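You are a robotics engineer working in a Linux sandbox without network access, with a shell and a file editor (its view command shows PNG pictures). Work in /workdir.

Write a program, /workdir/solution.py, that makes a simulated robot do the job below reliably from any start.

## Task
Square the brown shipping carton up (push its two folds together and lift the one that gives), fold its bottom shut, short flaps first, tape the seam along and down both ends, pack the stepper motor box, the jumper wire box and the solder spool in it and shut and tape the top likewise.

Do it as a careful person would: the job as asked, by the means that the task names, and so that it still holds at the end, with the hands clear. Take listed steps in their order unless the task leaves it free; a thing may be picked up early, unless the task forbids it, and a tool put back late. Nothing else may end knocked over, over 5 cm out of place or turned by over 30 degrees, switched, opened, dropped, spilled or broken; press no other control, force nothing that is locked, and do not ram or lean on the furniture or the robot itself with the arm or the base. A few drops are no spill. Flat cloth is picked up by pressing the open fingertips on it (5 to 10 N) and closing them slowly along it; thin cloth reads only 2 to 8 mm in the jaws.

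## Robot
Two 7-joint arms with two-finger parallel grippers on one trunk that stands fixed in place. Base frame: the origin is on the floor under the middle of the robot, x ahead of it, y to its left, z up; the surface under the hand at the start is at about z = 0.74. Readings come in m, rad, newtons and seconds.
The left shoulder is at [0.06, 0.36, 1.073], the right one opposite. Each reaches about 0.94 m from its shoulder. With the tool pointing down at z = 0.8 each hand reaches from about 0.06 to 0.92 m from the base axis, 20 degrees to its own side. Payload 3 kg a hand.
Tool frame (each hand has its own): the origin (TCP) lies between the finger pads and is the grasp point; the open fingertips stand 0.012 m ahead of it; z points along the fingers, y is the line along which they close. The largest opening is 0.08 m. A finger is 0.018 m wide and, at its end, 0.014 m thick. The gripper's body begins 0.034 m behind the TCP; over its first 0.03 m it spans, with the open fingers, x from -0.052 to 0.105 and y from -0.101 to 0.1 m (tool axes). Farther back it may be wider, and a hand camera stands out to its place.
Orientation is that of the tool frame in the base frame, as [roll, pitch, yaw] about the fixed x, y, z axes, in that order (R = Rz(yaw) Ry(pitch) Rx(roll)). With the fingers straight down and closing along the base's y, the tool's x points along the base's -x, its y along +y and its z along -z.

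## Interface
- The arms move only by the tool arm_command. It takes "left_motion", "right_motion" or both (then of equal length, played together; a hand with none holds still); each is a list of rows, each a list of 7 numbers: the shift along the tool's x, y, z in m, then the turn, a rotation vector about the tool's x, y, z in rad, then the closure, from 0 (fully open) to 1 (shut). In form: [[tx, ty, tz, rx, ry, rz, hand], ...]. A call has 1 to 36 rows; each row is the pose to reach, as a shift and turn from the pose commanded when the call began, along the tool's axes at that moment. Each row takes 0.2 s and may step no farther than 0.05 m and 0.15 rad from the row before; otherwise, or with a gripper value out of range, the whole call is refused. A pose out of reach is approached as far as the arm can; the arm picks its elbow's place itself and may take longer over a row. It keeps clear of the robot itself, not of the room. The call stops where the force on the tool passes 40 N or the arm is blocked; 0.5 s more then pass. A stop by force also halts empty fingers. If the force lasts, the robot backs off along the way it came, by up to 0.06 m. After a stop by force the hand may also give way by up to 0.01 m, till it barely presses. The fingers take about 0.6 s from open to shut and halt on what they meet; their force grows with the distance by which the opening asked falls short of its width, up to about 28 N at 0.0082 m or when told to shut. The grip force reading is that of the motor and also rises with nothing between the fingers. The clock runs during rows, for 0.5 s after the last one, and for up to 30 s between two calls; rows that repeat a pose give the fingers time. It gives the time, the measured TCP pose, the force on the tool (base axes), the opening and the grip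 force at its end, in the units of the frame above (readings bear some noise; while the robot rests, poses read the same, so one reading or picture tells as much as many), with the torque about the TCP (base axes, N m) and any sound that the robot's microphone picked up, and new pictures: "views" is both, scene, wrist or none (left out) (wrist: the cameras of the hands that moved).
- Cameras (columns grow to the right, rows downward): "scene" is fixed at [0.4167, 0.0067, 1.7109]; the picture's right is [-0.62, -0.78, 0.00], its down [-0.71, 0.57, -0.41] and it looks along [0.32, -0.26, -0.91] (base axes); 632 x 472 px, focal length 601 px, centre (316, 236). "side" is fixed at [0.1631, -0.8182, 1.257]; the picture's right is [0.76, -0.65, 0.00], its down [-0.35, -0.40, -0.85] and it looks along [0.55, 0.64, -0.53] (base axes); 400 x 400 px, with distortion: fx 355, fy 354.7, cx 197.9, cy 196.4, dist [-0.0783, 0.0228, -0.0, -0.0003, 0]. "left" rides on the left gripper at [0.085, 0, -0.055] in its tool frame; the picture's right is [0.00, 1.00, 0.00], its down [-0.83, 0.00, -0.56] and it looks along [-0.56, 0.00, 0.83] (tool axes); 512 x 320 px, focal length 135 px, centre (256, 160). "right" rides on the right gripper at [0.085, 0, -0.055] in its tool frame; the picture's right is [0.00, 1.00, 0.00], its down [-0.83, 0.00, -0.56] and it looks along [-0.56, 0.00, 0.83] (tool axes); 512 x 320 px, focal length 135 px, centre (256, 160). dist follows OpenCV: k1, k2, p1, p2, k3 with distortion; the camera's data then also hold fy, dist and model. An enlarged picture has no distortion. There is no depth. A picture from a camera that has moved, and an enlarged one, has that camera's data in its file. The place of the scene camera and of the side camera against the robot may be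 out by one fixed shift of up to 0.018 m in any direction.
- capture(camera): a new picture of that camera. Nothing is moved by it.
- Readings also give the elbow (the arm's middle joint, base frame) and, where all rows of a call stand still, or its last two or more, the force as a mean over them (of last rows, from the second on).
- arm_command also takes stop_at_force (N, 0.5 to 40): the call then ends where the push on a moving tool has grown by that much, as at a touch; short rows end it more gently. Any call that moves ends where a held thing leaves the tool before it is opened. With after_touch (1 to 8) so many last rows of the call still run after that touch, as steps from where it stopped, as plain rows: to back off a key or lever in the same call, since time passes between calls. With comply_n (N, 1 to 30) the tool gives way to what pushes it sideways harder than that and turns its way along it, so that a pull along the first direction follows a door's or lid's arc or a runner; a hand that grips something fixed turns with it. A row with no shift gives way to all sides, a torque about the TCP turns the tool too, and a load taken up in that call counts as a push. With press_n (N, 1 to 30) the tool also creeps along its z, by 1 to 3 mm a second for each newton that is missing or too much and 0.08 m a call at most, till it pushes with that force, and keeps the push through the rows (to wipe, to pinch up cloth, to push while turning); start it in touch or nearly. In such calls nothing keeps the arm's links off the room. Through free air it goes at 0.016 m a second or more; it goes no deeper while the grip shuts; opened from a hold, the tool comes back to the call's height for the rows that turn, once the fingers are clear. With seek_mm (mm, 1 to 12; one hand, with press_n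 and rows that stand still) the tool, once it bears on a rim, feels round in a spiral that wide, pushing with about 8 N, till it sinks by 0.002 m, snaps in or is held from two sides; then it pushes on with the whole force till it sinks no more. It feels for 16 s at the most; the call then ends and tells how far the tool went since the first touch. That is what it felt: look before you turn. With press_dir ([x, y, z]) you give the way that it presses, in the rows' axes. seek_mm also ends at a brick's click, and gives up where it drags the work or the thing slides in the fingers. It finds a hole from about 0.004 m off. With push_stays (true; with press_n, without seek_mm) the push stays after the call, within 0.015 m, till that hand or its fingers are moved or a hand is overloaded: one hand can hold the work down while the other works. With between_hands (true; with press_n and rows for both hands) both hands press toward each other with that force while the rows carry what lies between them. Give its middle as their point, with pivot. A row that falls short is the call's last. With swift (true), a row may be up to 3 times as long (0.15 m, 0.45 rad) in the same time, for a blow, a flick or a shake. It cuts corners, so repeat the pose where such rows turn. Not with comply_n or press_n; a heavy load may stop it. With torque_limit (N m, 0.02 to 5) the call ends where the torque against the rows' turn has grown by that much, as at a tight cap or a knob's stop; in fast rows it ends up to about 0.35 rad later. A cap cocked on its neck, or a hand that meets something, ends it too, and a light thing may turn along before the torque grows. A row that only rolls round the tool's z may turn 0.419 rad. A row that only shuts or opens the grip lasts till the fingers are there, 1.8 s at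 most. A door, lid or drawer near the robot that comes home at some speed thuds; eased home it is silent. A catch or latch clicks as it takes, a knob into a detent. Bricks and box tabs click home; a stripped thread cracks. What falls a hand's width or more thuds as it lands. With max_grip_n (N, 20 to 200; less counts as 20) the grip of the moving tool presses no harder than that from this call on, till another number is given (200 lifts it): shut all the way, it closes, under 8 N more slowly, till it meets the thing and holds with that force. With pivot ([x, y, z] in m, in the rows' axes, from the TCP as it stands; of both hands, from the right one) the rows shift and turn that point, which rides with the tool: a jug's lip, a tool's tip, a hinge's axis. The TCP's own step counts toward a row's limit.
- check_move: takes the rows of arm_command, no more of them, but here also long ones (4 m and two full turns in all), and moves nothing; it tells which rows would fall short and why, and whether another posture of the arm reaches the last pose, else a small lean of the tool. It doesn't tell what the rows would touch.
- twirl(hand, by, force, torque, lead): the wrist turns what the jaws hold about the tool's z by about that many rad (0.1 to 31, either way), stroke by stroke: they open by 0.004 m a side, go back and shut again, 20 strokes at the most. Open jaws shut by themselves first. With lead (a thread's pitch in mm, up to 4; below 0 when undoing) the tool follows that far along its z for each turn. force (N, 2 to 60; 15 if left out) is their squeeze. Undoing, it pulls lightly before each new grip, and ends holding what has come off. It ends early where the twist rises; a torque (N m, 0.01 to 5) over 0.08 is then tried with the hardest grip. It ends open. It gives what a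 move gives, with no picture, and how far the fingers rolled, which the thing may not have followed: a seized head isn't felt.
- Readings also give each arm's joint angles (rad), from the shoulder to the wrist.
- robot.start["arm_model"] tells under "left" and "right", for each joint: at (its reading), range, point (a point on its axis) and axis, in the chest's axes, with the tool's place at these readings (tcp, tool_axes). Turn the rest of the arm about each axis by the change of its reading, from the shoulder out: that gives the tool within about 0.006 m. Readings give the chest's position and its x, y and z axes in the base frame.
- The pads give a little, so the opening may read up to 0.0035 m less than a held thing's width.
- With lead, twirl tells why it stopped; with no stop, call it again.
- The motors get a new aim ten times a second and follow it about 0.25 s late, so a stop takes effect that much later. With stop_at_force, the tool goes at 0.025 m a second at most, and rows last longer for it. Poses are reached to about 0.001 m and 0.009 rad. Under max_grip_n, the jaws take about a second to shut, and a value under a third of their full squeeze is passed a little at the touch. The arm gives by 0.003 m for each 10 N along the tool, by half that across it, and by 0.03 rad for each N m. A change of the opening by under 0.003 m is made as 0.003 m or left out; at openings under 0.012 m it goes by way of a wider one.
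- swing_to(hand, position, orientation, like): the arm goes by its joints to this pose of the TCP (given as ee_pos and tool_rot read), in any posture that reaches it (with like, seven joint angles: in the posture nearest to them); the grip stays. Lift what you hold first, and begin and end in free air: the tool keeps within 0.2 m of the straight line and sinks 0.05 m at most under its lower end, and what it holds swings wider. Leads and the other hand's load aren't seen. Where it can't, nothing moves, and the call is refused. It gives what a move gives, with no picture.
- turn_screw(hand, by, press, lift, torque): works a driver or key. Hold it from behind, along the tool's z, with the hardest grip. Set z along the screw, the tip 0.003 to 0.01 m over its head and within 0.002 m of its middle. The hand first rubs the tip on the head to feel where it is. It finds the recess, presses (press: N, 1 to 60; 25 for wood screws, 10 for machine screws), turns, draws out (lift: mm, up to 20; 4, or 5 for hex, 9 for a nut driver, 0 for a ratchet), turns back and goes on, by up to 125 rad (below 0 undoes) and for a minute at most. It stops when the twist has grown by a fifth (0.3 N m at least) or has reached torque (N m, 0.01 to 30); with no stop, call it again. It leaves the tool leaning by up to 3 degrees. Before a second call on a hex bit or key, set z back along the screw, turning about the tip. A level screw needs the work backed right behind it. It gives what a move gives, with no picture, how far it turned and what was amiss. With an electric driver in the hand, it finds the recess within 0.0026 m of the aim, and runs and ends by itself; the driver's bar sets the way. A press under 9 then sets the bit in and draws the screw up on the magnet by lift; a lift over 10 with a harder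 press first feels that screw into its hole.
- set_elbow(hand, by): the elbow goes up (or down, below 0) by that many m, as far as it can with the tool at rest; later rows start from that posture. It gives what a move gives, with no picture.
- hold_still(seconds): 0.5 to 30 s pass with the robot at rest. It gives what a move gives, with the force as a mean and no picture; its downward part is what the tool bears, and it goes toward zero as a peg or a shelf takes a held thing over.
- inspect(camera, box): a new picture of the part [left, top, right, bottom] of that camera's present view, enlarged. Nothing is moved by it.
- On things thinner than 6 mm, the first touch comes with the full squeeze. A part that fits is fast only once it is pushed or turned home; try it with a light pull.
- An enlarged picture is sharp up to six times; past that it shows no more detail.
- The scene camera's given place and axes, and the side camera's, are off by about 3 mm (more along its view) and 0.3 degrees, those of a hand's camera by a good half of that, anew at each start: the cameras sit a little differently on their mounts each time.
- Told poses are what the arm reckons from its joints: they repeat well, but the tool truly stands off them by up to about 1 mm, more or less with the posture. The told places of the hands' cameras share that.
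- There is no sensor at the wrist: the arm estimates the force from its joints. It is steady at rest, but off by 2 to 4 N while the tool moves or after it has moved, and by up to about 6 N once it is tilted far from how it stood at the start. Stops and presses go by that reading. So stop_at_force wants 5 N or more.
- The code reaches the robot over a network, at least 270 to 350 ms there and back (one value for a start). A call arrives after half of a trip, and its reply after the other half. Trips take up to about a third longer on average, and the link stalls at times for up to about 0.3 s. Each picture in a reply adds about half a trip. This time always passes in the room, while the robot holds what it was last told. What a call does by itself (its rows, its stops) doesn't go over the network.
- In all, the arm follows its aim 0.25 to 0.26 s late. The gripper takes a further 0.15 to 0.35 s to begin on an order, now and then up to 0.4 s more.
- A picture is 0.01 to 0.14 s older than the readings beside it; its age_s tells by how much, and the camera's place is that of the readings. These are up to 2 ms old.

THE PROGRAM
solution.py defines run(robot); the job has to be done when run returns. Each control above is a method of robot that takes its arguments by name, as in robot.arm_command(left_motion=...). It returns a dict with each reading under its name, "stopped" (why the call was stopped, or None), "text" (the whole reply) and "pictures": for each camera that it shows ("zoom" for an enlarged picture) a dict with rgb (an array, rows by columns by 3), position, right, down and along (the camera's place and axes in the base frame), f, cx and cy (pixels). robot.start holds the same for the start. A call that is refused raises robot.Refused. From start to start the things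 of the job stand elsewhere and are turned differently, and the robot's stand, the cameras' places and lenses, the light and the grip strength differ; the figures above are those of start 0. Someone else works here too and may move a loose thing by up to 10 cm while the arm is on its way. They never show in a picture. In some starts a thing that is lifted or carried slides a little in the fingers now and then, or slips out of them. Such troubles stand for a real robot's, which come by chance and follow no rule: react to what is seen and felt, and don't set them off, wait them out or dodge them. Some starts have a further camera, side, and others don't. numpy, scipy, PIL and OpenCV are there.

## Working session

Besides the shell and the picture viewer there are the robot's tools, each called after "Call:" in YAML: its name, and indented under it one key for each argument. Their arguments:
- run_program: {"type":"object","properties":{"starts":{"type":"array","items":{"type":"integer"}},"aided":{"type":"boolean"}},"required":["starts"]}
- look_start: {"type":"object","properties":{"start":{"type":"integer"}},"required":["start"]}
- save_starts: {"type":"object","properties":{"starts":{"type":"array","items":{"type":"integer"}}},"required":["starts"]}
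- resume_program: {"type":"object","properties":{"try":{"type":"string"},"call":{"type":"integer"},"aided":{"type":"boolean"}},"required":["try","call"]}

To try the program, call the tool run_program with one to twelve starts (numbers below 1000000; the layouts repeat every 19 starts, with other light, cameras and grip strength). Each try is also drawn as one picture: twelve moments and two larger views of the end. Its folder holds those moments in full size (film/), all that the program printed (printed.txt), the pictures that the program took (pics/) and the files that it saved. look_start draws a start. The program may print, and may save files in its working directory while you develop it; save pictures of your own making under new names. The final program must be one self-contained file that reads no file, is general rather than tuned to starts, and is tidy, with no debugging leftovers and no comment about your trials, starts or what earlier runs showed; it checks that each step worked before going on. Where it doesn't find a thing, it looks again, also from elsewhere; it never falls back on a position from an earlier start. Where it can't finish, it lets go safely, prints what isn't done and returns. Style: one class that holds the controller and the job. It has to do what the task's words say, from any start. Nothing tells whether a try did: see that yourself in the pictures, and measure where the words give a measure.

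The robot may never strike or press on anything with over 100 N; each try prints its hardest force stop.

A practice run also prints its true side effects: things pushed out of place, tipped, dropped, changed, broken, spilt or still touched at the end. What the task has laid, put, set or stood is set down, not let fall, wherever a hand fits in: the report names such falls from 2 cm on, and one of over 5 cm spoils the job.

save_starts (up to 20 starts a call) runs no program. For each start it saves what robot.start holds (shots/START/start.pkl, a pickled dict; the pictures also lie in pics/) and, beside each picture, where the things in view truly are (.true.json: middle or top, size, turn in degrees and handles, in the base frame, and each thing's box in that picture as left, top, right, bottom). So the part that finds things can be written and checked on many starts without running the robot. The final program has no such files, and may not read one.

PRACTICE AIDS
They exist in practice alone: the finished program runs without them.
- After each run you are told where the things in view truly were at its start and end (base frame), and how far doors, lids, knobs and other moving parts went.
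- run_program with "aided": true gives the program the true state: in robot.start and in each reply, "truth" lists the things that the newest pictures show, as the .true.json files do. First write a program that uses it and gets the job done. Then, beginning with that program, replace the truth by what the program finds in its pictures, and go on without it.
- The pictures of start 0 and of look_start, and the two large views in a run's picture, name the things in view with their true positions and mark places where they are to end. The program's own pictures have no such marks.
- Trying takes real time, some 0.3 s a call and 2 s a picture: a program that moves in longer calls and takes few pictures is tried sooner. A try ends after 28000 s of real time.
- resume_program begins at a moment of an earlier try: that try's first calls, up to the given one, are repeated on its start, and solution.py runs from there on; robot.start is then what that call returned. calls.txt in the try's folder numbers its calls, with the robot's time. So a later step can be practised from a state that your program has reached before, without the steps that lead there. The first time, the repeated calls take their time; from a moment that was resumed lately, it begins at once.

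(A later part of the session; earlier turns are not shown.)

```bash
cd /workdir; sed -n 157,170p runs/074_start19/log.txt | cut -c1-150; grep -a "tape gun" runs/07[04]_*/log.txt | grep -a " s[0-9]* \|meas sr" | grep -av "074_start19.*[ms][4-7][0-9][0-9] " | cut -c6-120 | head -70
```

```text
== 5 tape the bottom @194 t314
#195 t318 locate |r e[1,1,0] F[0,1,1]
   s196 scene q80 (0.694,-0.616,59,270,23,0) tape gun
   m198 meas sr q71 (0.685,-0.613,56,270,23,0) d10 tape gun
#199 t324 topple_gun |r e[0,1,0] F[0,0,0]
   m200 conf r q46 (0.683,-0.618,56,270,23,0) d6 tape gun err(-26,34,22.4) tilt0 dz0
!! Starting over, since the thing has been moved.
#201 t327 back_off |l e[0,0,0] F[-1,-3,0] |r e[1,0,0] F[-1,2,1]
#202 t329 go_home |r e[0,1,0] F[0,0,1]
#203 t332 go_home |r e[0,0,0] F[0,0,0]
   m205 meas sr q84 (0.702,-0.628,33,0,0,0) d23 tape gun
   m208 meas slr q91 (0.585,-0.036,22,4,99,44) d0 standing err(3,2,0.8) T bbf:45 bw:93 fbf:44 lbf:98 rbf:98
#209 t338 hold_flaps_s |l e[0,0,0] F[0,-2,-2]
   m212 conf slr q95 (0.586,-0.035,22,4,99,44) d2 standing err(4,3,0.8) T bbf:45 bw:93 fbf:44 lbf:98 rbf:98
070_start13/log.txt:   s184 scene q88 (0.823,-0.585,-6,0,0,0) tape gun
070_start13/log.txt:   m186 meas sr q81 (0.823,-0.584,-8,0,0,0) d1 tape gun
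070_start13/log.txt:   m221 meas sr q81 (0.824,-0.587,-9,0,0,0) d15 tape gun
070_start13/log.txt:   m369 meas sr q81 (0.824,-0.586,-9,0,0,0) d0 tape gun
070_start13/log.txt:   m404 meas sr q81 (0.825,-0.586,-9,0,0,0) d15 tape gun
070_start15/log.txt:   s193 scene q70 (0.730,-0.564,314,270,-25,0) tape gun
070_start15/log.txt:   m195 meas sr q58 (0.699,-0.545,339,270,-25,0) d36 tape gun
070_start15/log.txt:   s196 right q88 (0.698,-0.562,347,0,0,0) tape gun
070_start15/log.txt:   m198 meas sr q88 (0.697,-0.563,347,0,0,0) d2 tape gun
070_start15/log.txt:   m233 meas sr q88 (0.699,-0.565,-14,0,0,0) d8 tape gun
070_start15/log.txt:   m415 meas sr q88 (0.699,-0.566,-14,0,0,0) d1 tape gun
070_start15/log.txt:   m450 meas sr q88 (0.698,-0.566,-14,0,0,0) d8 tape gun
070_start16/log.txt:   s204 scene q87 (0.860,-0.578,347,0,0,0) tape gun
070_start16/log.txt:   m206 meas sr q76 (0.860,-0.577,345,0,0,0) d0 tape gun
070_start16/log.txt:   m238 meas sr q0 (1.023,-0.681,-10,0,0,0) d203 tape gun err(277,-334,174.2) tilt90 dz2
070_start16/log.txt:   s240 scene q84 (0.763,-0.326,182,270,-25,0) tape gun err(-9,-6,5.6) tilt90 dz2
070_start16/log.txt:   m242 meas sr q60 (0.763,-0.325,181,270,-25,0) d1 tape gun err(-9,-5,4.9) tilt90 dz2
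070_start16/log.txt:   s243 right q73 (0.865,-0.329,-2,270,-25,0) tape gun err(93,-9,-178.0) tilt90 dz2
070_start16/log.txt:   m245 meas sr q43 (0.862,-0.325,-2,270,-25,0) d5 tape gun err(90,-5,-178.2) tilt90 dz2
070_start16/log.txt:   s247 scene q84 (0.764,-0.326,182,270,-25,0) tape gun err(-9,-6,5.5) tilt90 dz2
070_start16/log.txt:   m249 meas sr q78 (0.765,-0.325,181,270,-25,0) d1 tape gun err(-8,-5,5.4) tilt90 dz2
070_start16/log.txt:   m256 meas sr q74 (0.746,-0.325,177,270,0,0) d18 tape gun err(-2,-6,1.4) tilt90 dz2
070_start16/log.txt:   m267 meas sr q75 (0.576,-0.469,181,0,0,0) d33 tape gun err(-6,-3,-1.3)
070_start16/log.txt:   m276 meas sr q75 (0.597,-0.524,181,0,0,0) d5 tape gun err(-5,-4,-1.5)
070_start16/log.txt:   m288 meas sr q79 (0.598,-0.521,5,0,0,0) d3 tape gun err(3,-4,-0.5)
070_start16/log.txt:   m323 meas sr q76 (0.859,-0.576,-14,0,0,0) d10 tape gun
070_start16/log.txt:   m471 meas sr q75 (0.858,-0.576,-15,0,0,0) d1 tape gun
070_start16/log.txt:   m506 meas sr q76 (0.862,-0.578,-16,0,0,0) d13 tape gun
070_start17/log.txt:   s195 scene q63 (0.655,-0.502,144,270,23,0) tape gun
070_start17/log.txt:   m197 meas sr q58 (0.652,-0.510,148,270,23,0) d8 tape gun
070_start17/log.txt:   s198 right q89 (0.729,-0.555,11,0,0,0) tape gun
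070_start17/log.txt:   m200 meas sr q86 (0.726,-0.554,11,0,0,0) d3 tape gun
070_start17/log.txt:   m235 meas sr q87 (0.727,-0.556,11,0,0,0) d4 tape gun
070_start17/log.txt:   m415 meas sr q87 (0.728,-0.556,11,0,0,0) d1 tape gun
070_start17/log.txt:   m450 meas sr q86 (0.728,-0.556,11,0,0,0) d5 tape gun
070_start18/log.txt:   s194 right q86 (0.638,-0.676,22,0,0,0) tape gun
070_start18/log.txt:   m196 meas sr q85 (0.638,-0.673,23,0,0,0) d3 tape gun
070_start18/log.txt:   m231 meas sr q85 (0.638,-0.673,23,0,0,0) d8 tape gun
070_start18/log.txt:   m379 meas sr q85 (0.638,-0.674,23,0,0,0) d0 tape gun
070_start18/log.txt:   m414 meas sr q85 (0.637,-0.673,23,0,0,0) d7 tape gun
070_start4/log.txt:   s194 right q89 (0.694,-0.645,19,0,0,0) tape gun
070_start4/log.txt:   m196 meas sr q88 (0.693,-0.643,19,0,0,0) d2 tape gun
070_start4/log.txt:   m231 meas sr q89 (0.695,-0.644,19,0,0,0) d4 tape gun
070_start4/log.txt:   m407 meas sr q88 (0.694,-0.644,19,0,0,0) d1 tape gun
070_start4/log.txt:   m442 meas sr q88 (0.696,-0.644,19,0,0,0) d5 tape gun
074_start1/log.txt:   s211 right q90 (0.669,-0.567,11,0,0,0) tape gun
074_start1/log.txt:   m213 meas sr q89 (0.669,-0.567,11,0,0,0) d1 tape gun
074_start1/log.txt:   m248 meas sr q90 (0.670,-0.568,11,0,0,0) d5 tape gun
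074_start1/log.txt:   m399 meas sr q90 (0.670,-0.568,11,0,0,0) d0 tape gun
074_start1/log.txt:   m434 meas sr q89 (0.672,-0.567,11,0,0,0) d7 tape gun
074_start12/log.txt:   s213 scene q54 (0.615,-0.779,261,180,0,0) tape gun
074_start12/log.txt:   s214 right q89 (0.647,-0.648,348,0,0,0) tape gun
074_start12/log.txt:   m216 meas sr q85 (0.646,-0.648,348,0,0,0) d0 tape gun
074_start12/log.txt:   m251 meas sr q86 (0.647,-0.651,-12,0,0,0) d8 tape gun
074_start12/log.txt:   m545 meas sr q86 (0.646,-0.651,-12,0,0,0) d1 tape gun
074_start12/log.txt:   m580 meas sr q86 (0.647,-0.650,-12,0,0,0) d8 tape gun
074_start14/log.txt:   s197 right q88 (0.666,-0.612,26,0,0,0) tape gun
074_start14/log.txt:   m199 meas sr q87 (0.667,-0.613,27,0,0,0) d2 tape gun
074_start14/log.txt:   m234 meas sr q88 (0.667,-0.614,26,0,0,0) d5 tape gun
074_start14/log.txt:   m436 meas sr q88 (0.667,-0.612,27,0,0,0) d1 tape gun
074_start14/log.txt:   m471 meas sr q88 (0.667,-0.614,26,0,0,0) d4 tape gun
074_start19/log.txt:   s196 scene q80 (0.694,-0.616,59,270,23,0) tape gun
074_start19/log.txt:   m198 meas sr q71 (0.685,-0.613,56,270,23,0) d10 tape gun
074_start19/log.txt:   m205 meas sr q84 (0.702,-0.628,33,0,0,0) d23 tape gun
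074_start19/log.txt:   m242 meas sr q83 (0.709,-0.624,33,0,0,0) d15 tape gun
074_start19/log.txt:   m281 meas sr q83 (0.713,-0.622,32,0,0,0) d19 tape gun
074_start19/log.txt:   m319 meas sr q84 (0.707,-0.627,32,0,0,0) d13 tape gun
074_start19/log.txt:   m351 meas sr q84 (0.715,-0.621,33,0,0,0) d21 tape gun
074_start19/log.txt:   m383 meas sr q84 (0.709,-0.625,32,0,0,0) d15 tape gun
074_start21/log.txt:   s228 scene q51 (0.586,-0.594,195,180,0,0) tape gun
```

```bash
cd /workdir && ls && wc -l src/* && cat dev/build.sh dev/final.sh dev/j.py dev/b.sh
```

```text
__pycache__
dev
pics
runs
shots
solution.py
src
start0
tmp
  197 src/0_head.py
  157 src/1_sight.py
  140 src/2_control.py
  175 src/3_vision.py
  325 src/4_steps.py
  182 src/5_items.py
  189 src/6_job.py
    4 src/7_run.txt
 1369 total
#!/bin/bash
# build.sh exp.py [try call] : dev build of solution.py
cd /workdir
python3 - "$@" <<'P'
import sys,glob,pickle
s=''.join(open(f).read() for f in sorted(glob.glob('src/[0-9]_*.py')))
R={}
if len(sys.argv)>2:
    st=pickle.load(open(sorted(glob.glob(f'runs/{sys.argv[2]}*/states.pkl'),key=len)[0],'rb')); n=int(sys.argv[3]); R={'n':n,'state':st[n]}
s+=f'\n\nRESUME={R!r}\n'+open('dev/tail.py').read()+open(sys.argv[1]).read()
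open('solution.py','w').write(s); compile(s,'s','exec')
P
#!/bin/bash
cd /workdir; cat src/[0-9]_*.py src/7_run.txt > solution.py; python3 -m py_compile solution.py; wc solution.py
def main(b): b.job()
#!/bin/bash
python3 /workdir/dev/brief.py "$@" | grep -av "roll |r.*LIM\|alig s q9\|lies l q[6-9]\| q0 $\|meas slr q[89]\|meas s\?l q[5-9].*err(-\?[0-7],-\?[0-7],\|s[0-9]* scene q[3-6].*tape gun$" | cut -c1-170
```

```bash
cd /workdir && cat src/0_head.py src/1_sight.py
```

```text
"""Square up a flat shipping carton, tape its bottom, pack three things in it and tape its top."""
from contextlib import suppress
from functools import cache, partial
from itertools import permutations, product

import cv2
import numpy as np
from scipy.optimize import minimize
from scipy.spatial.transform import Rotation

X, Y, Z = np.eye(3)
TABLE = 0.74
SIDES = {'left': 1, 'right': -1}
CAMERAS = ('scene', *SIDES)

# The carton, measured between the middles of its walls (m).
LENGTH, WIDTH, HEIGHT, FLAP, CARD = 0.223, 0.153, 0.101, 0.075, 0.003
FLAT_LENGTH, FLAT_WIDTH = 0.37, 0.25
RIM_BOTTOM_UP, RIM_UPRIGHT = TABLE + 0.177, TABLE + 0.103      # height of the long flaps' creases
SPREAD = -55.0                                                  # their angle when they have been bent outwards

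# The tape gun lying on its plate: origin in the middle of its roll, x towards the roller.
GUN_GRIP, GUN_ROLLER, ROLLER_RADIUS = np.array([-0.075, -0.029, 0.0]), np.array([0.111, -0.0595, 0.0]), 0.012
GUN_LEAN = -17.0                                                # of the hand, so that the handle's tail bears against it
GUN_RESTS = [(0, 0, 0.029), (90, 6, 0.06), (180, 0, 0.029),     # turn about the handle, pitch, height
             (270, -25, 0.054), (270, 0, 0.054), (270, 23, 0.054)]
CLEARING, GUN_YAW = np.array([0.6, -0.52, TABLE]), 5.0          # where there is room to turn the gun
GUN_WAY = np.array([0.55, -0.52, 0.97])
TAIL = 0.045                                                    # the roller's way on an end wall, which stops short of its middle

# The things to pack: size along the jaws, between them and upwards; the turn that leaves them alike.
JUMPER, SPOOL, STEPPER = 'jumper wire box', 'solder spool', 'stepper motor box'
GUN, FLAT, ON_END = 'tape gun', 'flat carton', 'carton on its end'
SIZES = {JUMPER: (0.105, 0.048, 0.030), SPOOL: (0.054, 0.054, 0.030), STEPPER: (0.050, 0.056, 0.048)}
SYMMETRY = {JUMPER: 180, SPOOL: 15, STEPPER: 90}
SURE = {JUMPER: 0.7, SPOOL: 0.45, STEPPER: 0.68, GUN: 0.6}  # the likeness from which a thing counts as seen
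# They are stacked in the carton's middle, the only part that a hand can reach down into:
# place across the carton, height of what they stand on, lean of the hand.
STACK = {JUMPER: (0.008, 0.0035, 25), SPOOL: (0.034, 0.0335, 27), STEPPER: (-0.027, 0.0335, 4)}
GRIP_DEPTH, CARRY_HEIGHT, LEANS = 0.006, TABLE + 0.245, (25, 15, 0, 35)
PARKING = {JUMPER: (0.78, 0.2), SPOOL: (0.68, 0.205), STEPPER: (0.74, 0.06)}

# The hand, and where both arms work well together.
TIP, FINGER_WIDTH, FINGER_THICKNESS, OPENING = 0.012, 0.018, 0.014, 0.08
HAND = np.array([(0, side * y, z, radius) for side in (1, -1) for y, z, radius in (     # as balls, in its own axes
    (0.047, 0.004, 0.01), (0.053, -0.016, 0.013), (0.088, -0.048, 0.015),
    (0.075, -0.062, 0.029), (0.045, -0.062, 0.029), (0.015, -0.062, 0.029))]
    + [(-0.038, 0, -0.06, 0.016), (0.087, 0.02, -0.055, 0.022), (0.087, -0.02, -0.055, 0.022)]
    + [(0, 0, z, 0.05) for z in (-0.12, -0.16, -0.2, -0.24)])
SHOULDER, UPPER_ARM, FOREARM, FOREARM_BULGE = np.array([0.06, 0.36, 1.073]), 0.326, 0.393, 0.075
WRIST, WRIST_OFFSET = 0.207, 0.088
STIFFNESS = 2700.0                                              # N per m that the arm gives
TURNING_PLACE, FLAT_PLACE = np.array([0.55, -0.15, TABLE]), np.array([0.555, -0.085, TABLE])
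STATION, STATION_YAW = np.array([0.58, -0.04, TABLE]), 22.0
OPEN_CARTON = [(STATION, STATION_YAW, size) for size in ((0.23, 0.16, 0.177), (0.23, 0.28, 0.15))]
BENCH = np.array([0.65, -0.31, TABLE]), 0, (0.8, 1.28, 0.1)    # where things are sought
BACKDROP_X, BACKDROP_Y = 0.8, 0.15                              # the instruction card leans beyond this corner
HOME = {'left': np.array([0.45, 0.25, 1.08]), 'right': np.array([0.45, -0.33, 1.08])}
LOOKOUTS = {'left': [(0.45, 0.25, 1.08), (0.62, 0.1, 1.1), (0.33, 0.36, 1.12)],
            'right': [(0.45, -0.33, 1.08), (0.5, -0.56, 1.05), (0.33, -0.42, 1.12)]}
POSTURE = {'left': [-0.1, -0.45, -0.1, 2.5, 0.0, 1.1, -0.2], 'right': [0.0, -0.5, 0.05, 2.5, 0.0, 1.1, 0.05]}


def unit(vector):
    return vector / np.linalg.norm(vector, axis=-1, keepdims=True)


def rot(axis, degrees):
    return cv2.Rodrigues(unit(axis) * np.radians(degrees))[0]


def sin(degrees):
    return np.sin(np.radians(degrees))


def cos(degrees):
    return np.cos(np.radians(degrees))


def wrap(degrees, period=360.0):
    """The same angle, within half a period of zero."""
    return (degrees + period / 2) % period - period / 2


def frame(z, x):
    """The tool's axes with the fingers along z and the camera towards x."""
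    z = unit(z)
    x = unit(x - z * np.dot(x, z))
    return np.column_stack([x, np.cross(z, x), z])


def down(yaw, lean=0.0):
    """Fingers down; at yaw 0 the camera is on the robot's side. A lean raises the camera."""
    return rot(Z, yaw) @ frame(-Z, -X) @ rot(Y, lean)


def touching(point, normal, axes, closure):
    """Where the TCP is when the foremost fingertip corner touches a face at this point."""
    half = OPENING * (1 - closure) / 2 + FINGER_THICKNESS
    x, y = -(axes.T @ normal)[:2]
    corner = [FINGER_WIDTH / 2 * np.clip(x / 0.1, -1, 1), half * np.clip(y / 0.1, -1, 1), TIP]
    return point - axes @ corner


def hand_yaw(hand, yaw):
    """The same yaw, counted within the range over which this wrist turns."""
    middle = -70 * SIDES[hand]
    return middle + wrap(yaw - middle)


def distance(points, box):
    """From points to a box that stands on the table: (place, yaw, (length, width, height))."""
    place, yaw, size = box
    outside = abs((points - place) @ rot(Z, yaw)) - np.array(size) * [0.5, 0.5, 1]
    return np.linalg.norm(np.maximum(outside, 0), axis=-1) + np.minimum(outside.max(axis=-1), 0)


def outline(name, places, yaw):
    """Points on the footprint of a thing at each of these places."""
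    points = np.array(list(product((-0.5, 0, 0.5), (-0.5, 0, 0.5), [0]))) * SIZES[name]
    return places[..., None, :] + (points if name == SPOOL else points @ rot(Z, -yaw))


def grip_height(name):
    return Z * (SIZES[name][2] - GRIP_DEPTH)


def hand_clearance(tcp, axes, boxes):
    balls = np.asarray(tcp)[..., None, :] + HAND[:, :3] @ axes.T
    return np.min([distance(balls, box) - HAND[:, 3] for box in boxes], axis=(0, -1))


def arm_in(hand, tcp, axes):
    """How far an arm with its elbow up is from being stretched, and points inside its forearm, which bulges on the inner side."""
    shoulder = elbow = SHOULDER * [1, SIDES[hand], 1]
    flange, raised, spans = tcp - axes[:, 2] * WRIST, Z + Y * SIDES[hand] * 0.3, []
    for _ in range(3):
        inward = unit((elbow - flange) @ axes[:, :2] @ axes[:, :2].T)
        wrist = flange + inward * WRIST_OFFSET
        way, span = unit(wrist - shoulder), np.linalg.norm(wrist - shoulder, axis=-1, keepdims=True)
        along = np.minimum((span ** 2 + UPPER_ARM ** 2 - FOREARM ** 2) / (2 * span), UPPER_ARM)
        elbow = shoulder + way * along + unit(raised - way * (way @ raised)[..., None]) * np.sqrt(UPPER_ARM ** 2 - along ** 2)
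        spans.append(span[..., 0])
    bulge = np.cross(inward, axes[:, 2]) * SIDES[hand] * FOREARM_BULGE
    return UPPER_ARM + FOREARM - spans[0], np.array([wrist + (elbow - wrist) * part + aside for part in (0, 0.2) for aside in (0, bulge)])


def ease(hand, tcp, yaw, lean, boxes, caution=1.0):
    """How much room and reach an arm has to spare in a pose, up to a comfortable amount; negative if none."""
    axes = down(yaw, lean)
    slack, forearm = arm_in(hand, tcp, axes)
    forearm = np.min([distance(forearm, box) for box in boxes], axis=(0, 1))
    balls = tcp[..., None, :] + HAND[:, :3] @ axes.T
    depth = np.where(balls[..., 1] - HAND[:, 3] < BACKDROP_Y, balls[..., 0] + HAND[:, 3] - (balls[..., 2] - TABLE) / 2, 0)
    free_to = np.maximum(BACKDROP_X, np.where(tcp[..., 1] < BACKDROP_Y + 0.02, tcp[..., 0] + 0.045, 0))
    winding = np.full_like(free_to, min((150 - abs(wrap(yaw + 70 * SIDES[hand]))) / 1000, 0.025))
    return np.minimum.reduce([slack - 0.008, forearm - 0.057, winding,
                              2 * hand_clearance(tcp, axes, boxes) - 0.004, (free_to - depth.max(axis=-1)) * caution])


@cache
def spots_to_pack_from(name, yaw):
    """The places beside the open carton where the left hand can take a thing up at this yaw."""
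    places = block(np.arange(0.55, 0.865, 0.01), np.arange(-0.1, 0.215, 0.01), [TABLE])
    places = places[(places[:, 0] < BACKDROP_X - 0.025) | (places[:, 1] > BACKDROP_Y + 0.03)]
    return places[ease('left', places + grip_height(name), yaw, STACK[name][2], OPEN_CARTON) > 0.004]


def flat_path(centre, angle):
    """The flat carton's poses on its way into place: drawn clear, turned, then pushed in."""
    turn = wrap(90 - angle)
    if abs(turn) < 8 and np.linalg.norm(centre - FLAT_PLACE) < 0.03:
        return [(centre, angle), (FLAT_PLACE, angle + turn)]
    turned = [(TURNING_PLACE, angle + np.clip(turn, -80, 80) * part) for part in np.linspace(0, 1, 13)]
    return ([(place, angle) for place in np.linspace(centre, TURNING_PLACE, 4)[:-1]] + turned
            + [(FLAT_PLACE, angle + turn)] * int(abs(turn) <= 80))


def gun_grip(place, yaw):
    return place + rot(Z, yaw) @ GUN_GRIP + Z * GUN_RESTS[0][2]


def gun_pose(top, yaw, along, height, tilt, wind=0.0, aside=0.0, shorter=0.0):
    """The hand's pose that brings the hanging gun's roller to a point, given from the middle of the carton's top.

    The hand is wound on about its grip, so that the jaws press the roller on a wall like a spring.
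    """
    held = rot(Z, yaw) @ np.column_stack([-Z, X, -Y]) @ rot(Z, tilt)
    roller = top + rot(Z, yaw) @ np.array([along, aside, height])
    return roller + held @ (GUN_GRIP - GUN_ROLLER + X * shorter), held @ rot(Z, wind) @ down(0, GUN_LEAN)


def paced(speed, *pairs):
    """Waypoints of both hands, to be reached at this speed."""
    return [[(*pose, None, None)[:3] + (speed,) for pose in pair] for pair in pairs]


def block(xs, ys, zs):
    return np.array(list(product(xs, ys, zs)), float)


def disc(x, y, z, radius):
    return np.array([(x + radius * cos(angle), y + radius * sin(angle), z) for angle in range(0, 360, 15)])


def drum(x, y, radius):
    return np.r_[disc(x, y, -0.024, radius), disc(x, y, 0.024, radius)]


def placed(layers, x, y, yaw, height=0.0):
    """A model is a list of layers, each a colour and the convex parts that show it. This puts one on the table."""
    axes = rot(Z, yaw)
    return [(colour, [part @ axes.T + (x, y, TABLE + height) for part in parts]) for colour, parts in layers]


HANDLE, ROLL = block((-0.183, -0.063), (-0.04, -0.018), (-0.0155, 0.0155)), drum(0, 0, 0.055)
NOSE = np.r_[drum(0.11, -0.0595, 0.012), drum(0.025, -0.02, 0.02)]
PLATE = np.array([(x, y, -0.028) for x, y in ((-0.071, -0.047), (-0.071, 0.014), (0.06, 0.012), (0.124, -0.044), (0.119, -0.053))])
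HIDDEN_BY = np.empty((0, 3))                                    # in a list of parts: those after it hide those before it
LOOKS = {
    JUMPER: [('dark green', [block((-0.0525, 0.0525), (-0.024, 0.024), (0, 0.03))]),
             ('mint', [block((-0.0525, -0.0265), (-0.024, 0.024), [0.03])])],
    SPOOL: [('blue', [np.r_[disc(0, 0, 0.03, 0.027)[[k - 1, k]], disc(0, 0, 0.03, 0.02)[[k - 1, k]]] for k in range(24)]),
            ('pale', [disc(0, 0, 0.03, 0.0195)])],
    STEPPER: [('mint', [block((-0.025, -0.012), (-0.028, 0.028), [0.048])]),
              ('green', [block((-0.025, 0.025), (-0.028, 0.028), (0.036, 0.048)), HIDDEN_BY,
                         block((-0.012, 0.025), (-0.028, 0.028), [0.048])]),
              ('pale', [block((-0.025, 0.025), (-0.028, 0.028), [0.048])])],
    FLAT: [('brown', [block((-FLAT_LENGTH / 2, FLAT_LENGTH / 2), (-FLAT_WIDTH / 2, FLAT_WIDTH / 2), (0.002, 0.009))])],
    ON_END: [('brown', [block((-0.126, 0.053), (-0.078, 0.078), (0, 0.226))])]}

# From close by the things lie in the hand's shadow, where only their hues tell.
HUES = {JUMPER: LOOKS[JUMPER][:1], SPOOL: LOOKS[SPOOL][:1], STEPPER: LOOKS[STEPPER][1:2]}


def first_steps(name):
    return (0.015, 0.015, 6) if name == FLAT else (0.006, 0.006, 8 * (name != SPOOL))


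def resting_gun(x, y, yaw, turn, pitch, height):
    """The tape gun, turned about its handle from lying on its plate."""
    parts = [HANDLE, ROLL, HIDDEN_BY, PLATE] if turn == 180 else [HANDLE, ROLL, NOSE]
    parts = [part @ (rot(Y, -pitch) @ rot(X, turn)).T for part in parts]
    return placed([('red', parts[:1]), ('warm', parts)], x, y, yaw, height)


def lying_carton(x, y, yaw, wall):
    """The carton on its long side, its short walls raised by this angle; x, y are the middle of that side."""
    section = [(end * LENGTH / 2 - up * WIDTH * cos(wall), up * (CARD + WIDTH * abs(sin(wall))))
               for end, up in product((-1, 1), (0, 1))]
    return placed([('brown', [np.array([(u, side * FLAT_WIDTH / 2, z) for u, z in section for side in (-1, 1)])])], x, y, yaw)


def standing_carton(rim, x, y, yaw, skew, short, long):
    """The carton with its upper flaps turned in by these angles."""
    half = np.array([LENGTH, WIDTH]) / 2
    parts = [block((-half[0], half[0]), (-half[1], half[1]), [0])] * (rim == RIM_UPRIGHT)
    for side, (axis, angle, hinge) in product((-1, 1), ((0, short, rim - CARD), (1, long, rim))):
        faces, width = half[axis] + np.array([-CARD, CARD]) / 2, half[1 - axis] + CARD / 2
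        wall = block(side * faces, (-width, width), (0, hinge - TABLE))
        flap = np.array([(side * (face - reach * sin(angle)), end * (width - CARD), hinge - TABLE + reach * cos(angle))
                         for face, reach, end in product(faces, (0, FLAP), (-1, 1))])
        parts += [part[:, [axis, 1 - axis, 2]] for part in (wall, flap)]
    return placed([('brown', [part + np.outer(part[:, 1] * sin(skew), X) for part in parts])], x, y, yaw)


def project(camera, points):
    offset = points - camera['position']
    depth = np.maximum(offset @ camera['along'], 0.005)[..., None]
    return offset @ np.transpose([camera['right'], camera['down']]) / depth * camera['f'] + (camera['cx'], camera['cy'])


def back_project(camera, pixel, height):
    ray = np.array([(pixel[0] - camera['cx']) / camera['f'], (pixel[1] - camera['cy']) / camera['f'], 1])
    ray = ray @ np.array([camera['right'], camera['down'], camera['along']])
    return camera['position'] + ray * (height - camera['position'][2]) / ray[2]


def silhouette(view, parts):
    mask, shade = np.zeros(view['rgb'].shape[:2], np.uint8), 1
    for part in parts:
        if len(part):
            corners = np.clip(project(view, part) - 0.5, -9000, 9000) * 16
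            cv2.fillConvexPoly(mask, cv2.convexHull(corners.astype(np.int32)), shade, shift=4)
        else:
            shade = 0
    return mask


def tints(picture):
    """The logarithms of red to green, of blue to green and of the brightness."""
    light = np.log(cv2.GaussianBlur(picture['rgb'].astype(np.float32), (0, 0), 0.8) + 4)
    return np.dstack([light[..., 0] - light[..., 1], light[..., 2] - light[..., 1], light.mean(axis=2)])


def colour_cast(picture):
    """The tint in which a camera shows the grey table."""
    points = block(np.arange(0.42, 0.79, 0.01), np.arange(-0.6, 0.24, 0.01), [TABLE])
    pixels = project(picture, points).astype(int)
    pixels = pixels[(pixels >= 0).all(axis=1) & (pixels < picture['rgb'].shape[1::-1]).all(axis=1)]
    samples = tints(picture)[pixels[:, 1], pixels[:, 0]]
    samples = samples[samples[:, 2] > np.median(samples[:, 2]) - 0.8]
    warmth = samples[:, 0] - samples[:, 1]
    return np.median(samples[abs(warmth - np.percentile(warmth, 30)) < 0.08], axis=0) * [1, 1, 0]


def colour_maps(picture, cast, scale):
    """For each colour a map from -1 (not it) to 1; scale is the size of a pixel on the things."""
    red, blue, light = cv2.split(tints(picture) - np.float32(cast))
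    coarse = cv2.resize(np.uint8(light * 40), None, fx=scale / 0.006, fy=scale / 0.006, interpolation=cv2.INTER_AREA)
    light -= cv2.resize(cv2.medianBlur(coarse, 27).astype(np.float32) + 0.5, light.shape[::-1]) / 40
    green, pale = (-red - 0.14) / 0.12, (light - 0.13) / 0.12
    mint = np.minimum(green, (light + 0.3) / 0.25)
    maps = {'brown': np.minimum.reduce([(red - blue - 0.26) / 0.2, (red - 0.02) / 0.1, (0.65 - red) / 0.15]),
            'red': (red + 0.6 * blue - 0.35) / 0.25, 'warm': (red - 0.16) / 0.12,
            'green': green, 'mint': mint, 'pale': np.maximum(pale, mint),
            'dark green': np.maximum(green, (-light - 0.75) / 0.3), 'blue': np.minimum(blue - red - 0.25, blue - 0.18) / 0.2}
    return {colour: cv2.GaussianBlur(np.clip(values, -1, 1), (0, 0), max(0.6, 0.0008 / scale)) for colour, values in maps.items()}


def match(views, layers):
    """The area of the right colour that a model covers in the views, less that of the wrong one."""
    total = 0.0
    for view, (colour, parts) in product(views, layers):
        mask = silhouette(view, parts)
        total += cv2.mean(view[colour], mask)[0] * cv2.countNonZero(mask) * view['scale'] ** 2
    return total


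def likeness(views, layers):
    """From 0 to 1, how well a model's layers agree with the patches of their colours, as far as they are in sight."""
    shares = []
    for colour, parts in layers:
        common, union, seen = 0, 1e-6, 0
        for view in views:
            inside = silhouette(view, parts) > 0
            near = cv2.distanceTransform(np.uint8(~inside), cv2.DIST_L2, 3) < 0.2 * np.sqrt(inside.sum())
            common += np.sum(inside & (view[colour] > 0)) * view['scale'] ** 2
            union += np.sum(inside & (view[colour] < 0) | near & (view[colour] > 0)) * view['scale'] ** 2
            seen = max(seen, np.sum(inside & (view[colour] != 0)) / (np.sum(inside) + 20))
        shares.append(common / union * min(1, seen / 0.35))
    return np.prod(shares) ** (1 / len(shares))


def fit(views, model, guess, steps):
    """The model's parameters that match the views best, sought from a guess; those with no step stay."""
    guess, steps = np.array(guess, float), np.diag(steps)[np.flatnonzero(steps)]
    for size in (1, 0.3):
        simplex = np.vstack([np.zeros(len(steps)), np.eye(len(steps))]) * size
        guess = guess + minimize(lambda change: -match(views, model(*(guess + change @ steps))), simplex[0], method='Nelder-Mead',
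                                 options={'initial_simplex': simplex, 'xatol': 0.03, 'fatol': 1, 'maxfev': 300}).x @ steps
    return guess
```

```bash
cd /workdir && cat src/2_control.py src/3_vision.py
```

```text
class CartonPacker:
    """Controller and job. A waypoint is (position, axes, closure, speed); None or nothing keeps a part."""

    def __init__(self, robot):
        self.robot = robot
        self.reading = robot.start
        self.aim = {hand: self.pose(hand) for hand in SIDES}
        self.closure = {hand: 1 - self.gap(hand) / OPENING for hand in SIDES}
        self.loaded, self.heard = set(), ''
        self.cameras, self.views, self.screens = {}, [], ()
        self.sought = self.found = self.flat = self.lying = self.carton = self.gun = self.gun_home = self.taken = self.brought = self.taped = None
        self.items, self.flat_lane = {}, []

    # ------------------------------------------------------------------ controller

    def call(self, control, **arguments):
        reply = getattr(self.robot, control)(**arguments)
        if 'left_ee_pos' in reply:
            self.reading = reply
        self.heard += ''.join(line for line in reply['text'].split('\n') if line.startswith('heard'))
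        return reply

    def pose(self, hand):
        angles = self.reading[hand + '_tool_rot']
        return np.array(self.reading[hand + '_ee_pos']), Rotation.from_euler('xyz', angles).as_matrix()

    def gap(self, hand):
        return self.reading[hand + '_finger_gap']

    def force(self, hand):
        return np.array(self.reading[hand + '_force'])

    def rows(self, paths, speed, turn):
        """Cuts the hands' paths into rows of equal timing."""
        now = {hand: (*self.aim[hand], self.closure[hand]) for hand in paths}
        rows = {hand: [] for hand in paths}
        for index in range(max(map(len, paths.values()))):
            steps, goals = 1, {}
            for hand, path in paths.items():
                given = (*path[min(index, len(path) - 1)], None, None, None)
                goal = tuple(old if new is None else new for old, new in zip(now[hand], given))
                twist = Rotation.from_matrix(now[hand][1].T @ goal[1]).as_rotvec()
                length = np.linalg.norm(goal[0] - now[hand][0]) / min(0.2 * (given[3] or speed), 0.049)
                steps = max(steps, int(np.ceil(max(length, np.linalg.norm(twist) / min(0.2 * turn, 0.148)) - 0.001)))
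                goals[hand] = goal, twist
            for hand, (goal, twist) in goals.items():
                position, axes, _ = now[hand]
                for part in np.arange(1, steps + 1) / steps:
                    turned = axes @ Rotation.from_rotvec(twist * part).as_matrix()
                    rows[hand].append((position + (goal[0] - position) * part, turned, goal[2]))
                now[hand] = goal
        return rows

    def move(self, left=None, right=None, speed=0.24, turn=0.74, may_stop=False, **options):
        """Moves through waypoints. Tells whether it got there; a stop raises unless may_stop."""
        paths = {hand: path if isinstance(path, list) else [path]
                 for hand, path in (('left', left), ('right', right)) if path is not None}
        rows = self.rows(paths, speed, turn)
        for first in range(0, max(map(len, rows.values())), 36):
            motions = {}
            for hand in paths:
                origin, base = self.aim[hand]
                motions[hand + '_motion'] = [
                    np.r_[base.T @ (position - origin), Rotation.from_matrix(base.T @ axes).as_rotvec(),
                          np.clip(closure, 0, 1)].tolist() for position, axes, closure in rows[hand][first:first + 36]]
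            reply = self.call('arm_command', **motions, **options)
            for hand in paths:
                position, axes, self.closure[hand] = rows[hand][first:first + 36][-1]
                self.aim[hand] = position, axes
            short = [hand for hand in paths if 'out of reach' in reply['text'] and not self.has_arrived(hand)]
            self.aim.update({hand: self.pose(hand) for hand in (SIDES if reply['stopped'] else short)})
            if (reply['stopped'] or short) and may_stop:
                return False
            if reply['stopped'] or short:
                raise RuntimeError(f'a move was cut short ({reply["stopped"] or "a pose is out of reach"})')
        return True

    def has_arrived(self, hand):
        return all(np.linalg.norm(told - aimed) < limit for told, aimed, limit in zip(self.pose(hand), self.aim[hand], (0.004, 0.04)))

    def move_both(self, pairs, **options):
        return self.move([pair[0] for pair in pairs], [pair[1] for pair in pairs], **options)

    def move_hand(self, hand, path, **options):
        return self.move(**{hand: path}, **options)

    def shifted(self, hand, shift):
        return (self.aim[hand][0] + shift,)

    def seize(self, hand, force):
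        self.move_hand(hand, [(None, None, 1)] * 2, max_grip_n=force)
        self.loaded.add(hand)

    def release(self, hand, closure):
        self.loaded.discard(hand)
        self.move_hand(hand, [(None, None, closure)] * 2)

    def holds(self, hand):
        return hand in self.loaded and self.gap(hand) > 0.012

    def carry(self, hand, path):
        """Moves a hand that holds a thing, and makes sure that the thing comes along."""
        if self.holds(hand):
            self.move_hand(hand, path)
        if not self.holds(hand):
            raise RuntimeError('the thing is no longer in the fingers')

    def swing(self, hand, position, axes, like):
        angles = Rotation.from_matrix(axes).as_euler('xyz')
        reply = self.call('swing_to', hand=hand, position=position.tolist(), orientation=angles.tolist(), like=like)
        self.aim[hand] = position, axes
        if reply['stopped']:
            self.aim = {hand: self.pose(hand) for hand in SIDES}
            raise RuntimeError(f'a swing was cut short ({reply["stopped"]})')

    def go_home(self, *hands):
        """Takes hands that are in free air back beside the work, in the arms' usual posture."""
        hands = [hand for hand in hands or SIDES if np.linalg.norm(self.aim[hand][0] - HOME[hand]) > 0.005]
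        if hands:
            self.move(**{hand: ((self.aim[hand][0] + HOME[hand]) / 2 * (X + Y) + max(self.aim[hand][0][2], 1.03) * Z, None, 0)
                         for hand in hands})
        for hand in hands:
            self.swing(hand, HOME[hand], down(0), POSTURE[hand])

    def reach_in(self, hand, path):
        """Moves one hand while the other makes room for it."""
        self.move(**{name: path if name == hand else (HOME[name] + Y * side * 0.2,) for name, side in SIDES.items()})

    def yaw(self, hand):
        closing = self.aim[hand][1] @ Y
        return hand_yaw(hand, np.degrees(np.arctan2(-closing[0], closing[1])))

    def turning(self, hand, position, yaw, lean=0.0, first_lean=0.0, start=None):
        """Waypoints to a pose with the fingers down, turning the way that the wrist allows."""
        start, first, last = self.aim[hand][0] if start is None else start, self.yaw(hand), hand_yaw(hand, yaw)
        parts = np.linspace(0, 1, 2 + int(abs(last - first) / 60))[1:]
        return [(start + (position - start) * part, down(first + (last - first) * part, first_lean + (lean - first_lean) * part))
                for part in parts]

    # ------------------------------------------------------------------ looking

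    def learn_cameras(self):
        """Notes each camera's colour cast and how it sits on its hand."""
        for name in CAMERAS:
            picture = self.call('capture', camera=name)['pictures'][name]
            self.cameras[name] = {key: picture[key] for key in ('position', 'right', 'down', 'along', 'f', 'cx', 'cy')}
            self.cameras[name].update(shift=np.zeros(3), cast=colour_cast(picture), size=picture['rgb'].shape[1::-1],
                                      pose=self.pose(name) if name in SIDES else None)

    def camera(self, name):
        camera = self.cameras[name]
        if name not in SIDES:
            return dict(camera, position=camera['position'] + camera['shift'])
        (then, first), (now, axes) = camera['pose'], self.pose(name)
        turn = axes @ first.T
        return dict(camera, position=now + turn @ (camera['position'] - then),
                    **{key: turn @ camera[key] for key in ('right', 'down', 'along')})

    def robot_parts(self, camera):
        """The parts of the robot that can hide things from this camera."""
        parts = []
        for hand, side in SIDES.items():
            (tcp, axes), half = self.pose(hand), self.gap(hand) / 2
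            tool = [np.r_[block((-0.011, 0.011), (way * (half - 0.001), way * (half + 0.016)), [0.013]),
                          block((-0.014, 0.014), (way * (half - 0.001), way * (half + 0.03)), [-0.036])] for way in (1, -1)]
            tool.append(block((-0.05, 0.026), (-0.104, 0.104), (-0.1, -0.034)))
            if hand != camera:
                tool += [block((0.03, 0.108), (-0.045, 0.045), (-0.08, -0.03)), block((-0.055, 0.055), (-0.055, 0.055), (-0.3, -0.1))]
                joints = tcp - axes[:, 2] * WRIST, self.reading[hand + '_elbow'], SHOULDER * [1, side, 1]
                bulks = [block(*[(-size, size)] * 3) + joint for size, joint in zip((0.07, 0.07, 0.065), joints)]
                bulks.append(block((-0.12, 0.12), (-0.12, 0.12), (-0.05, 0.05)) + joints[0] + unit(joints[1] - joints[0]) * 0.09)
                parts += [np.vstack([bulks[0], bulks[1], bulks[3]]), np.vstack(bulks[1:3])]
            parts += [tcp + part @ axes.T for part in tool]
        eye = self.camera(camera)
        return [part for part in parts if ((part - eye['position']) @ eye['along']).max() > 0.03]

    def view(self, name, screens=(), around=None):
        """A new picture with its colour maps, blank where the robot or the screens hide things; enlarged round given points."""
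        camera = self.camera(name)
        if around is None:
            picture, middle = self.call('capture', camera=name)['pictures'][name], STATION
        else:
            pixels, middle = np.clip(project(camera, around), 0, camera['size']), around.mean(axis=0)
            box = np.r_[pixels.min(axis=0), pixels.max(axis=0)].astype(int)
            if min(box[2:] - box[:2]) < 12:
                return None
            picture = self.call('inspect', camera=name, box=box.tolist())['pictures']['zoom']
        picture = dict(picture, position=picture['position'] + camera['shift'])
        scale = np.clip((middle - camera['position']) @ camera['along'], 0.08, None) / picture['f']
        free = 1 - silhouette(picture, [*self.robot_parts(name), *screens])
        maps = {colour: values * free for colour, values in colour_maps(picture, camera['cast'], scale).items()}
        return dict(picture, scale=scale, free=free, **maps)

    def measure(self, model, guesses, steps, cameras, screens=()):
        """Fits a model that is near one of the guesses to enlarged pictures. Gives its parameters and their likeness."""
        guesses = np.atleast_2d(guesses)
        points = np.vstack([part for guess in guesses for _, parts in model(*guess) for part in parts])
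        around = np.vstack([points + corner for corner in block((-0.04, 0.04), (-0.04, 0.04), [0])])
        views = self.views = [view for view in (self.view(name, screens, around) for name in cameras) if view]
        found = max((fit(views, model, guess, steps) for guess in guesses), key=lambda found: match(views, model(*found)))
        return found, likeness(views, model(*found))

    def search(self, model, rests, steps, camera, screens, within=BENCH):
        """Seeks a model all over a box's floor in one camera's picture. Gives its parameters and their likeness."""
        view = self.view(camera, screens)
        colour, parts = model(*STATION[:2], 0, *rests[0])[0]
        area = cv2.countNonZero(silhouette(view, parts))
        _, _, stats, centres = cv2.connectedComponentsWithStats(np.uint8(view[colour] > 0))
        best = (None, 0)
        for centre, rest in product(centres[1:][(stats[1:, 4] > area / 8) & (stats[1:, 4] < area * 8)], rests):
            guesses = []
            for yaw in range(0, 360, 20):
                anchor = np.vstack(model(0, 0, yaw, *rest)[0][1]).mean(axis=0)
                guesses.append((*(back_project(view, centre + 0.5, anchor[2]) - anchor)[:2], yaw, *rest))
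            guess = max(guesses, key=lambda guess: match([view], model(*guess)))
            if distance(np.r_[guess[:2], TABLE], within) < 0:
                found = fit([view], model, guess, steps)
                best = max(best, (found, likeness([view], model(*found))), key=lambda result: result[1])
        return best

    def locate(self, what, model, near, rests, steps, cameras, screens=()):
        """A model's parameters: x, y, yaw and the rest, for which there may be several guesses.

        They are measured near the given (place, yaw), else sought all over the table and from other places too.
        """
        def measured(*guesses):
            self.found, sure = self.measure(model, guesses, steps, cameras, screens)
            return sure > enough

        self.sought, self.screens, enough = model, screens, SURE.get(what, 0.8)
        if near and measured(*((*near[0][:2], near[1], *rest) for rest in rests)):
            return self.found
        hands = [name for name in cameras if name in SIDES]
        for places in zip(*(LOOKOUTS[hand] for hand in hands)):
            self.go_home(*hands)
            self.move(**{hand: (np.array(place),) for hand, place in zip(hands, places)})
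            for camera in ('scene', *hands):
                rough, sure = self.search(model, rests, steps, camera, screens)
                if sure > enough - 0.1 and measured(rough):
                    return self.found
        raise LookupError(f'the {what} is not to be seen')

    def find(self, name, cameras, near=None, screens=()):
        """The (place, yaw) of a thing that lies on the table."""
        x, y, yaw = self.locate(name, partial(placed, LOOKS[name]), near, [()], first_steps(name), cameras, screens)
        return np.array([x, y, TABLE]), yaw

    def find_items(self, names, cameras, screens=()):
        """Looks for the things to pack. A pose that is known already is kept if the pictures bear it out."""
        for name in names:
            known = self.items.get(name)
            place, yaw = self.find(name, cameras, known, screens)
            if not known or np.linalg.norm(place - known[0]) > 0.007 or abs(yaw - known[1]) > 5:
                self.items[name] = place, yaw

    def find_gun(self, cameras, screens=()):
        """Measures the tape gun. Gives its place, its yaw and its turn about the handle."""
        x, y, yaw, turn, *_ = self.locate(GUN, resting_gun, self.gun, GUN_RESTS, (0.006, 0.006, 8, 0, 0, 0), cameras, screens)
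        self.gun = np.array([x, y, TABLE]), GUN_YAW + wrap(yaw - GUN_YAW)
        return *self.gun, turn

    def find_flat(self, near=None):
        """The flat carton's centre and the way from its raised fold to the other, told by the slots between its flaps."""
        def slot(angle):
            points = block(np.arange(0.02, 0.05, 0.001), np.r_[-0.115:-0.06:0.005, 0.065:0.12:0.005], [0.008])
            depth = 0
            for view in self.views:
                pixels = np.float32(project(view, centre + points @ rot(Z, -angle)) - 0.5).reshape(30, -1, 2)
                in_sight = cv2.remap(view['free'], pixels, None, cv2.INTER_NEAREST).all(axis=0)
                if in_sight.sum() > 4:
                    profile = np.median(cv2.remap(tints(view)[..., 2], pixels, None, cv2.INTER_LINEAR)[:, in_sight], axis=1)
                    depth += min(np.median(profile[:6]), np.median(profile[-6:])) - profile.min()
            return depth

        centre, yaw = self.find(FLAT, tuple(SIDES), near)
        return centre, 90 + wrap(max((yaw, yaw + 180), key=slot) - 90)

    def align_scene_camera(self, centre, angle):
        """Corrects the scene camera's place by the flat carton, as the hands' cameras have measured it."""
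        found, sure = self.measure(partial(placed, LOOKS[FLAT]), (*centre[:2], angle), first_steps(FLAT), ['scene'])
        shift = self.cameras['scene']['shift'] + np.r_[centre[:2] - found[:2], 0]
        if sure > 0.65 and np.linalg.norm(shift) < 0.03:
            self.cameras['scene']['shift'] = shift

    def find_lying(self):
        """Measures the carton on its side. Gives the middle of that side, its angle and that of the short walls."""
        x, y, angle, wall = self.lying = self.locate('carton', lying_carton, (self.lying, self.lying[2]), [self.lying[3:]],
                                                     (0.01, 0.01, 4, 10), CAMERAS)
        if abs(wrap(angle - 90)) > 90:
            angle, wall = angle + 180, 180 - wall
        return np.array([x, y, TABLE]), 90 + wrap(angle - 90), wall

    def find_standing(self, rim, *flaps):
        """Measures the standing carton, whose flaps should be at one of these (short, long) angles.

        Gives its centre, its yaw, its skew and the two angles.
        """
        x, y, yaw, *angles = self.locate('carton', partial(standing_carton, rim), self.carton, [(0, *angles) for angles in flaps],
                                         (0.008, 0.008, 4, 4, 15, 15), CAMERAS)
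        self.carton = np.array([x, y, TABLE]), self.carton[1] + wrap(yaw - self.carton[1], 180)
        return *self.carton, *angles

    def expect(self, name, place, yaw):
        self.sought, self.found, self.screens = partial(placed, HUES.get(name, LOOKS[name])), np.r_[place[:2], yaw], ()

    def confirm(self, cameras=CAMERAS, tolerance=0.01):
        """With hands about to touch the thing that was found last, makes sure that it is still there. Gives how far off it looks."""
        steps = np.r_[0.006, 0.006, np.zeros(len(self.found) - 2)]
        found, sure = self.measure(self.sought, self.found, steps, cameras, self.screens)
        offset, better = np.r_[found[:2] - self.found[:2], 0], sure - likeness(self.views, self.sought(*self.found))
        if sure < 0.5 or np.linalg.norm(offset) > tolerance and better > 0.03:
            raise RuntimeError('the thing has been moved')
        return offset
```

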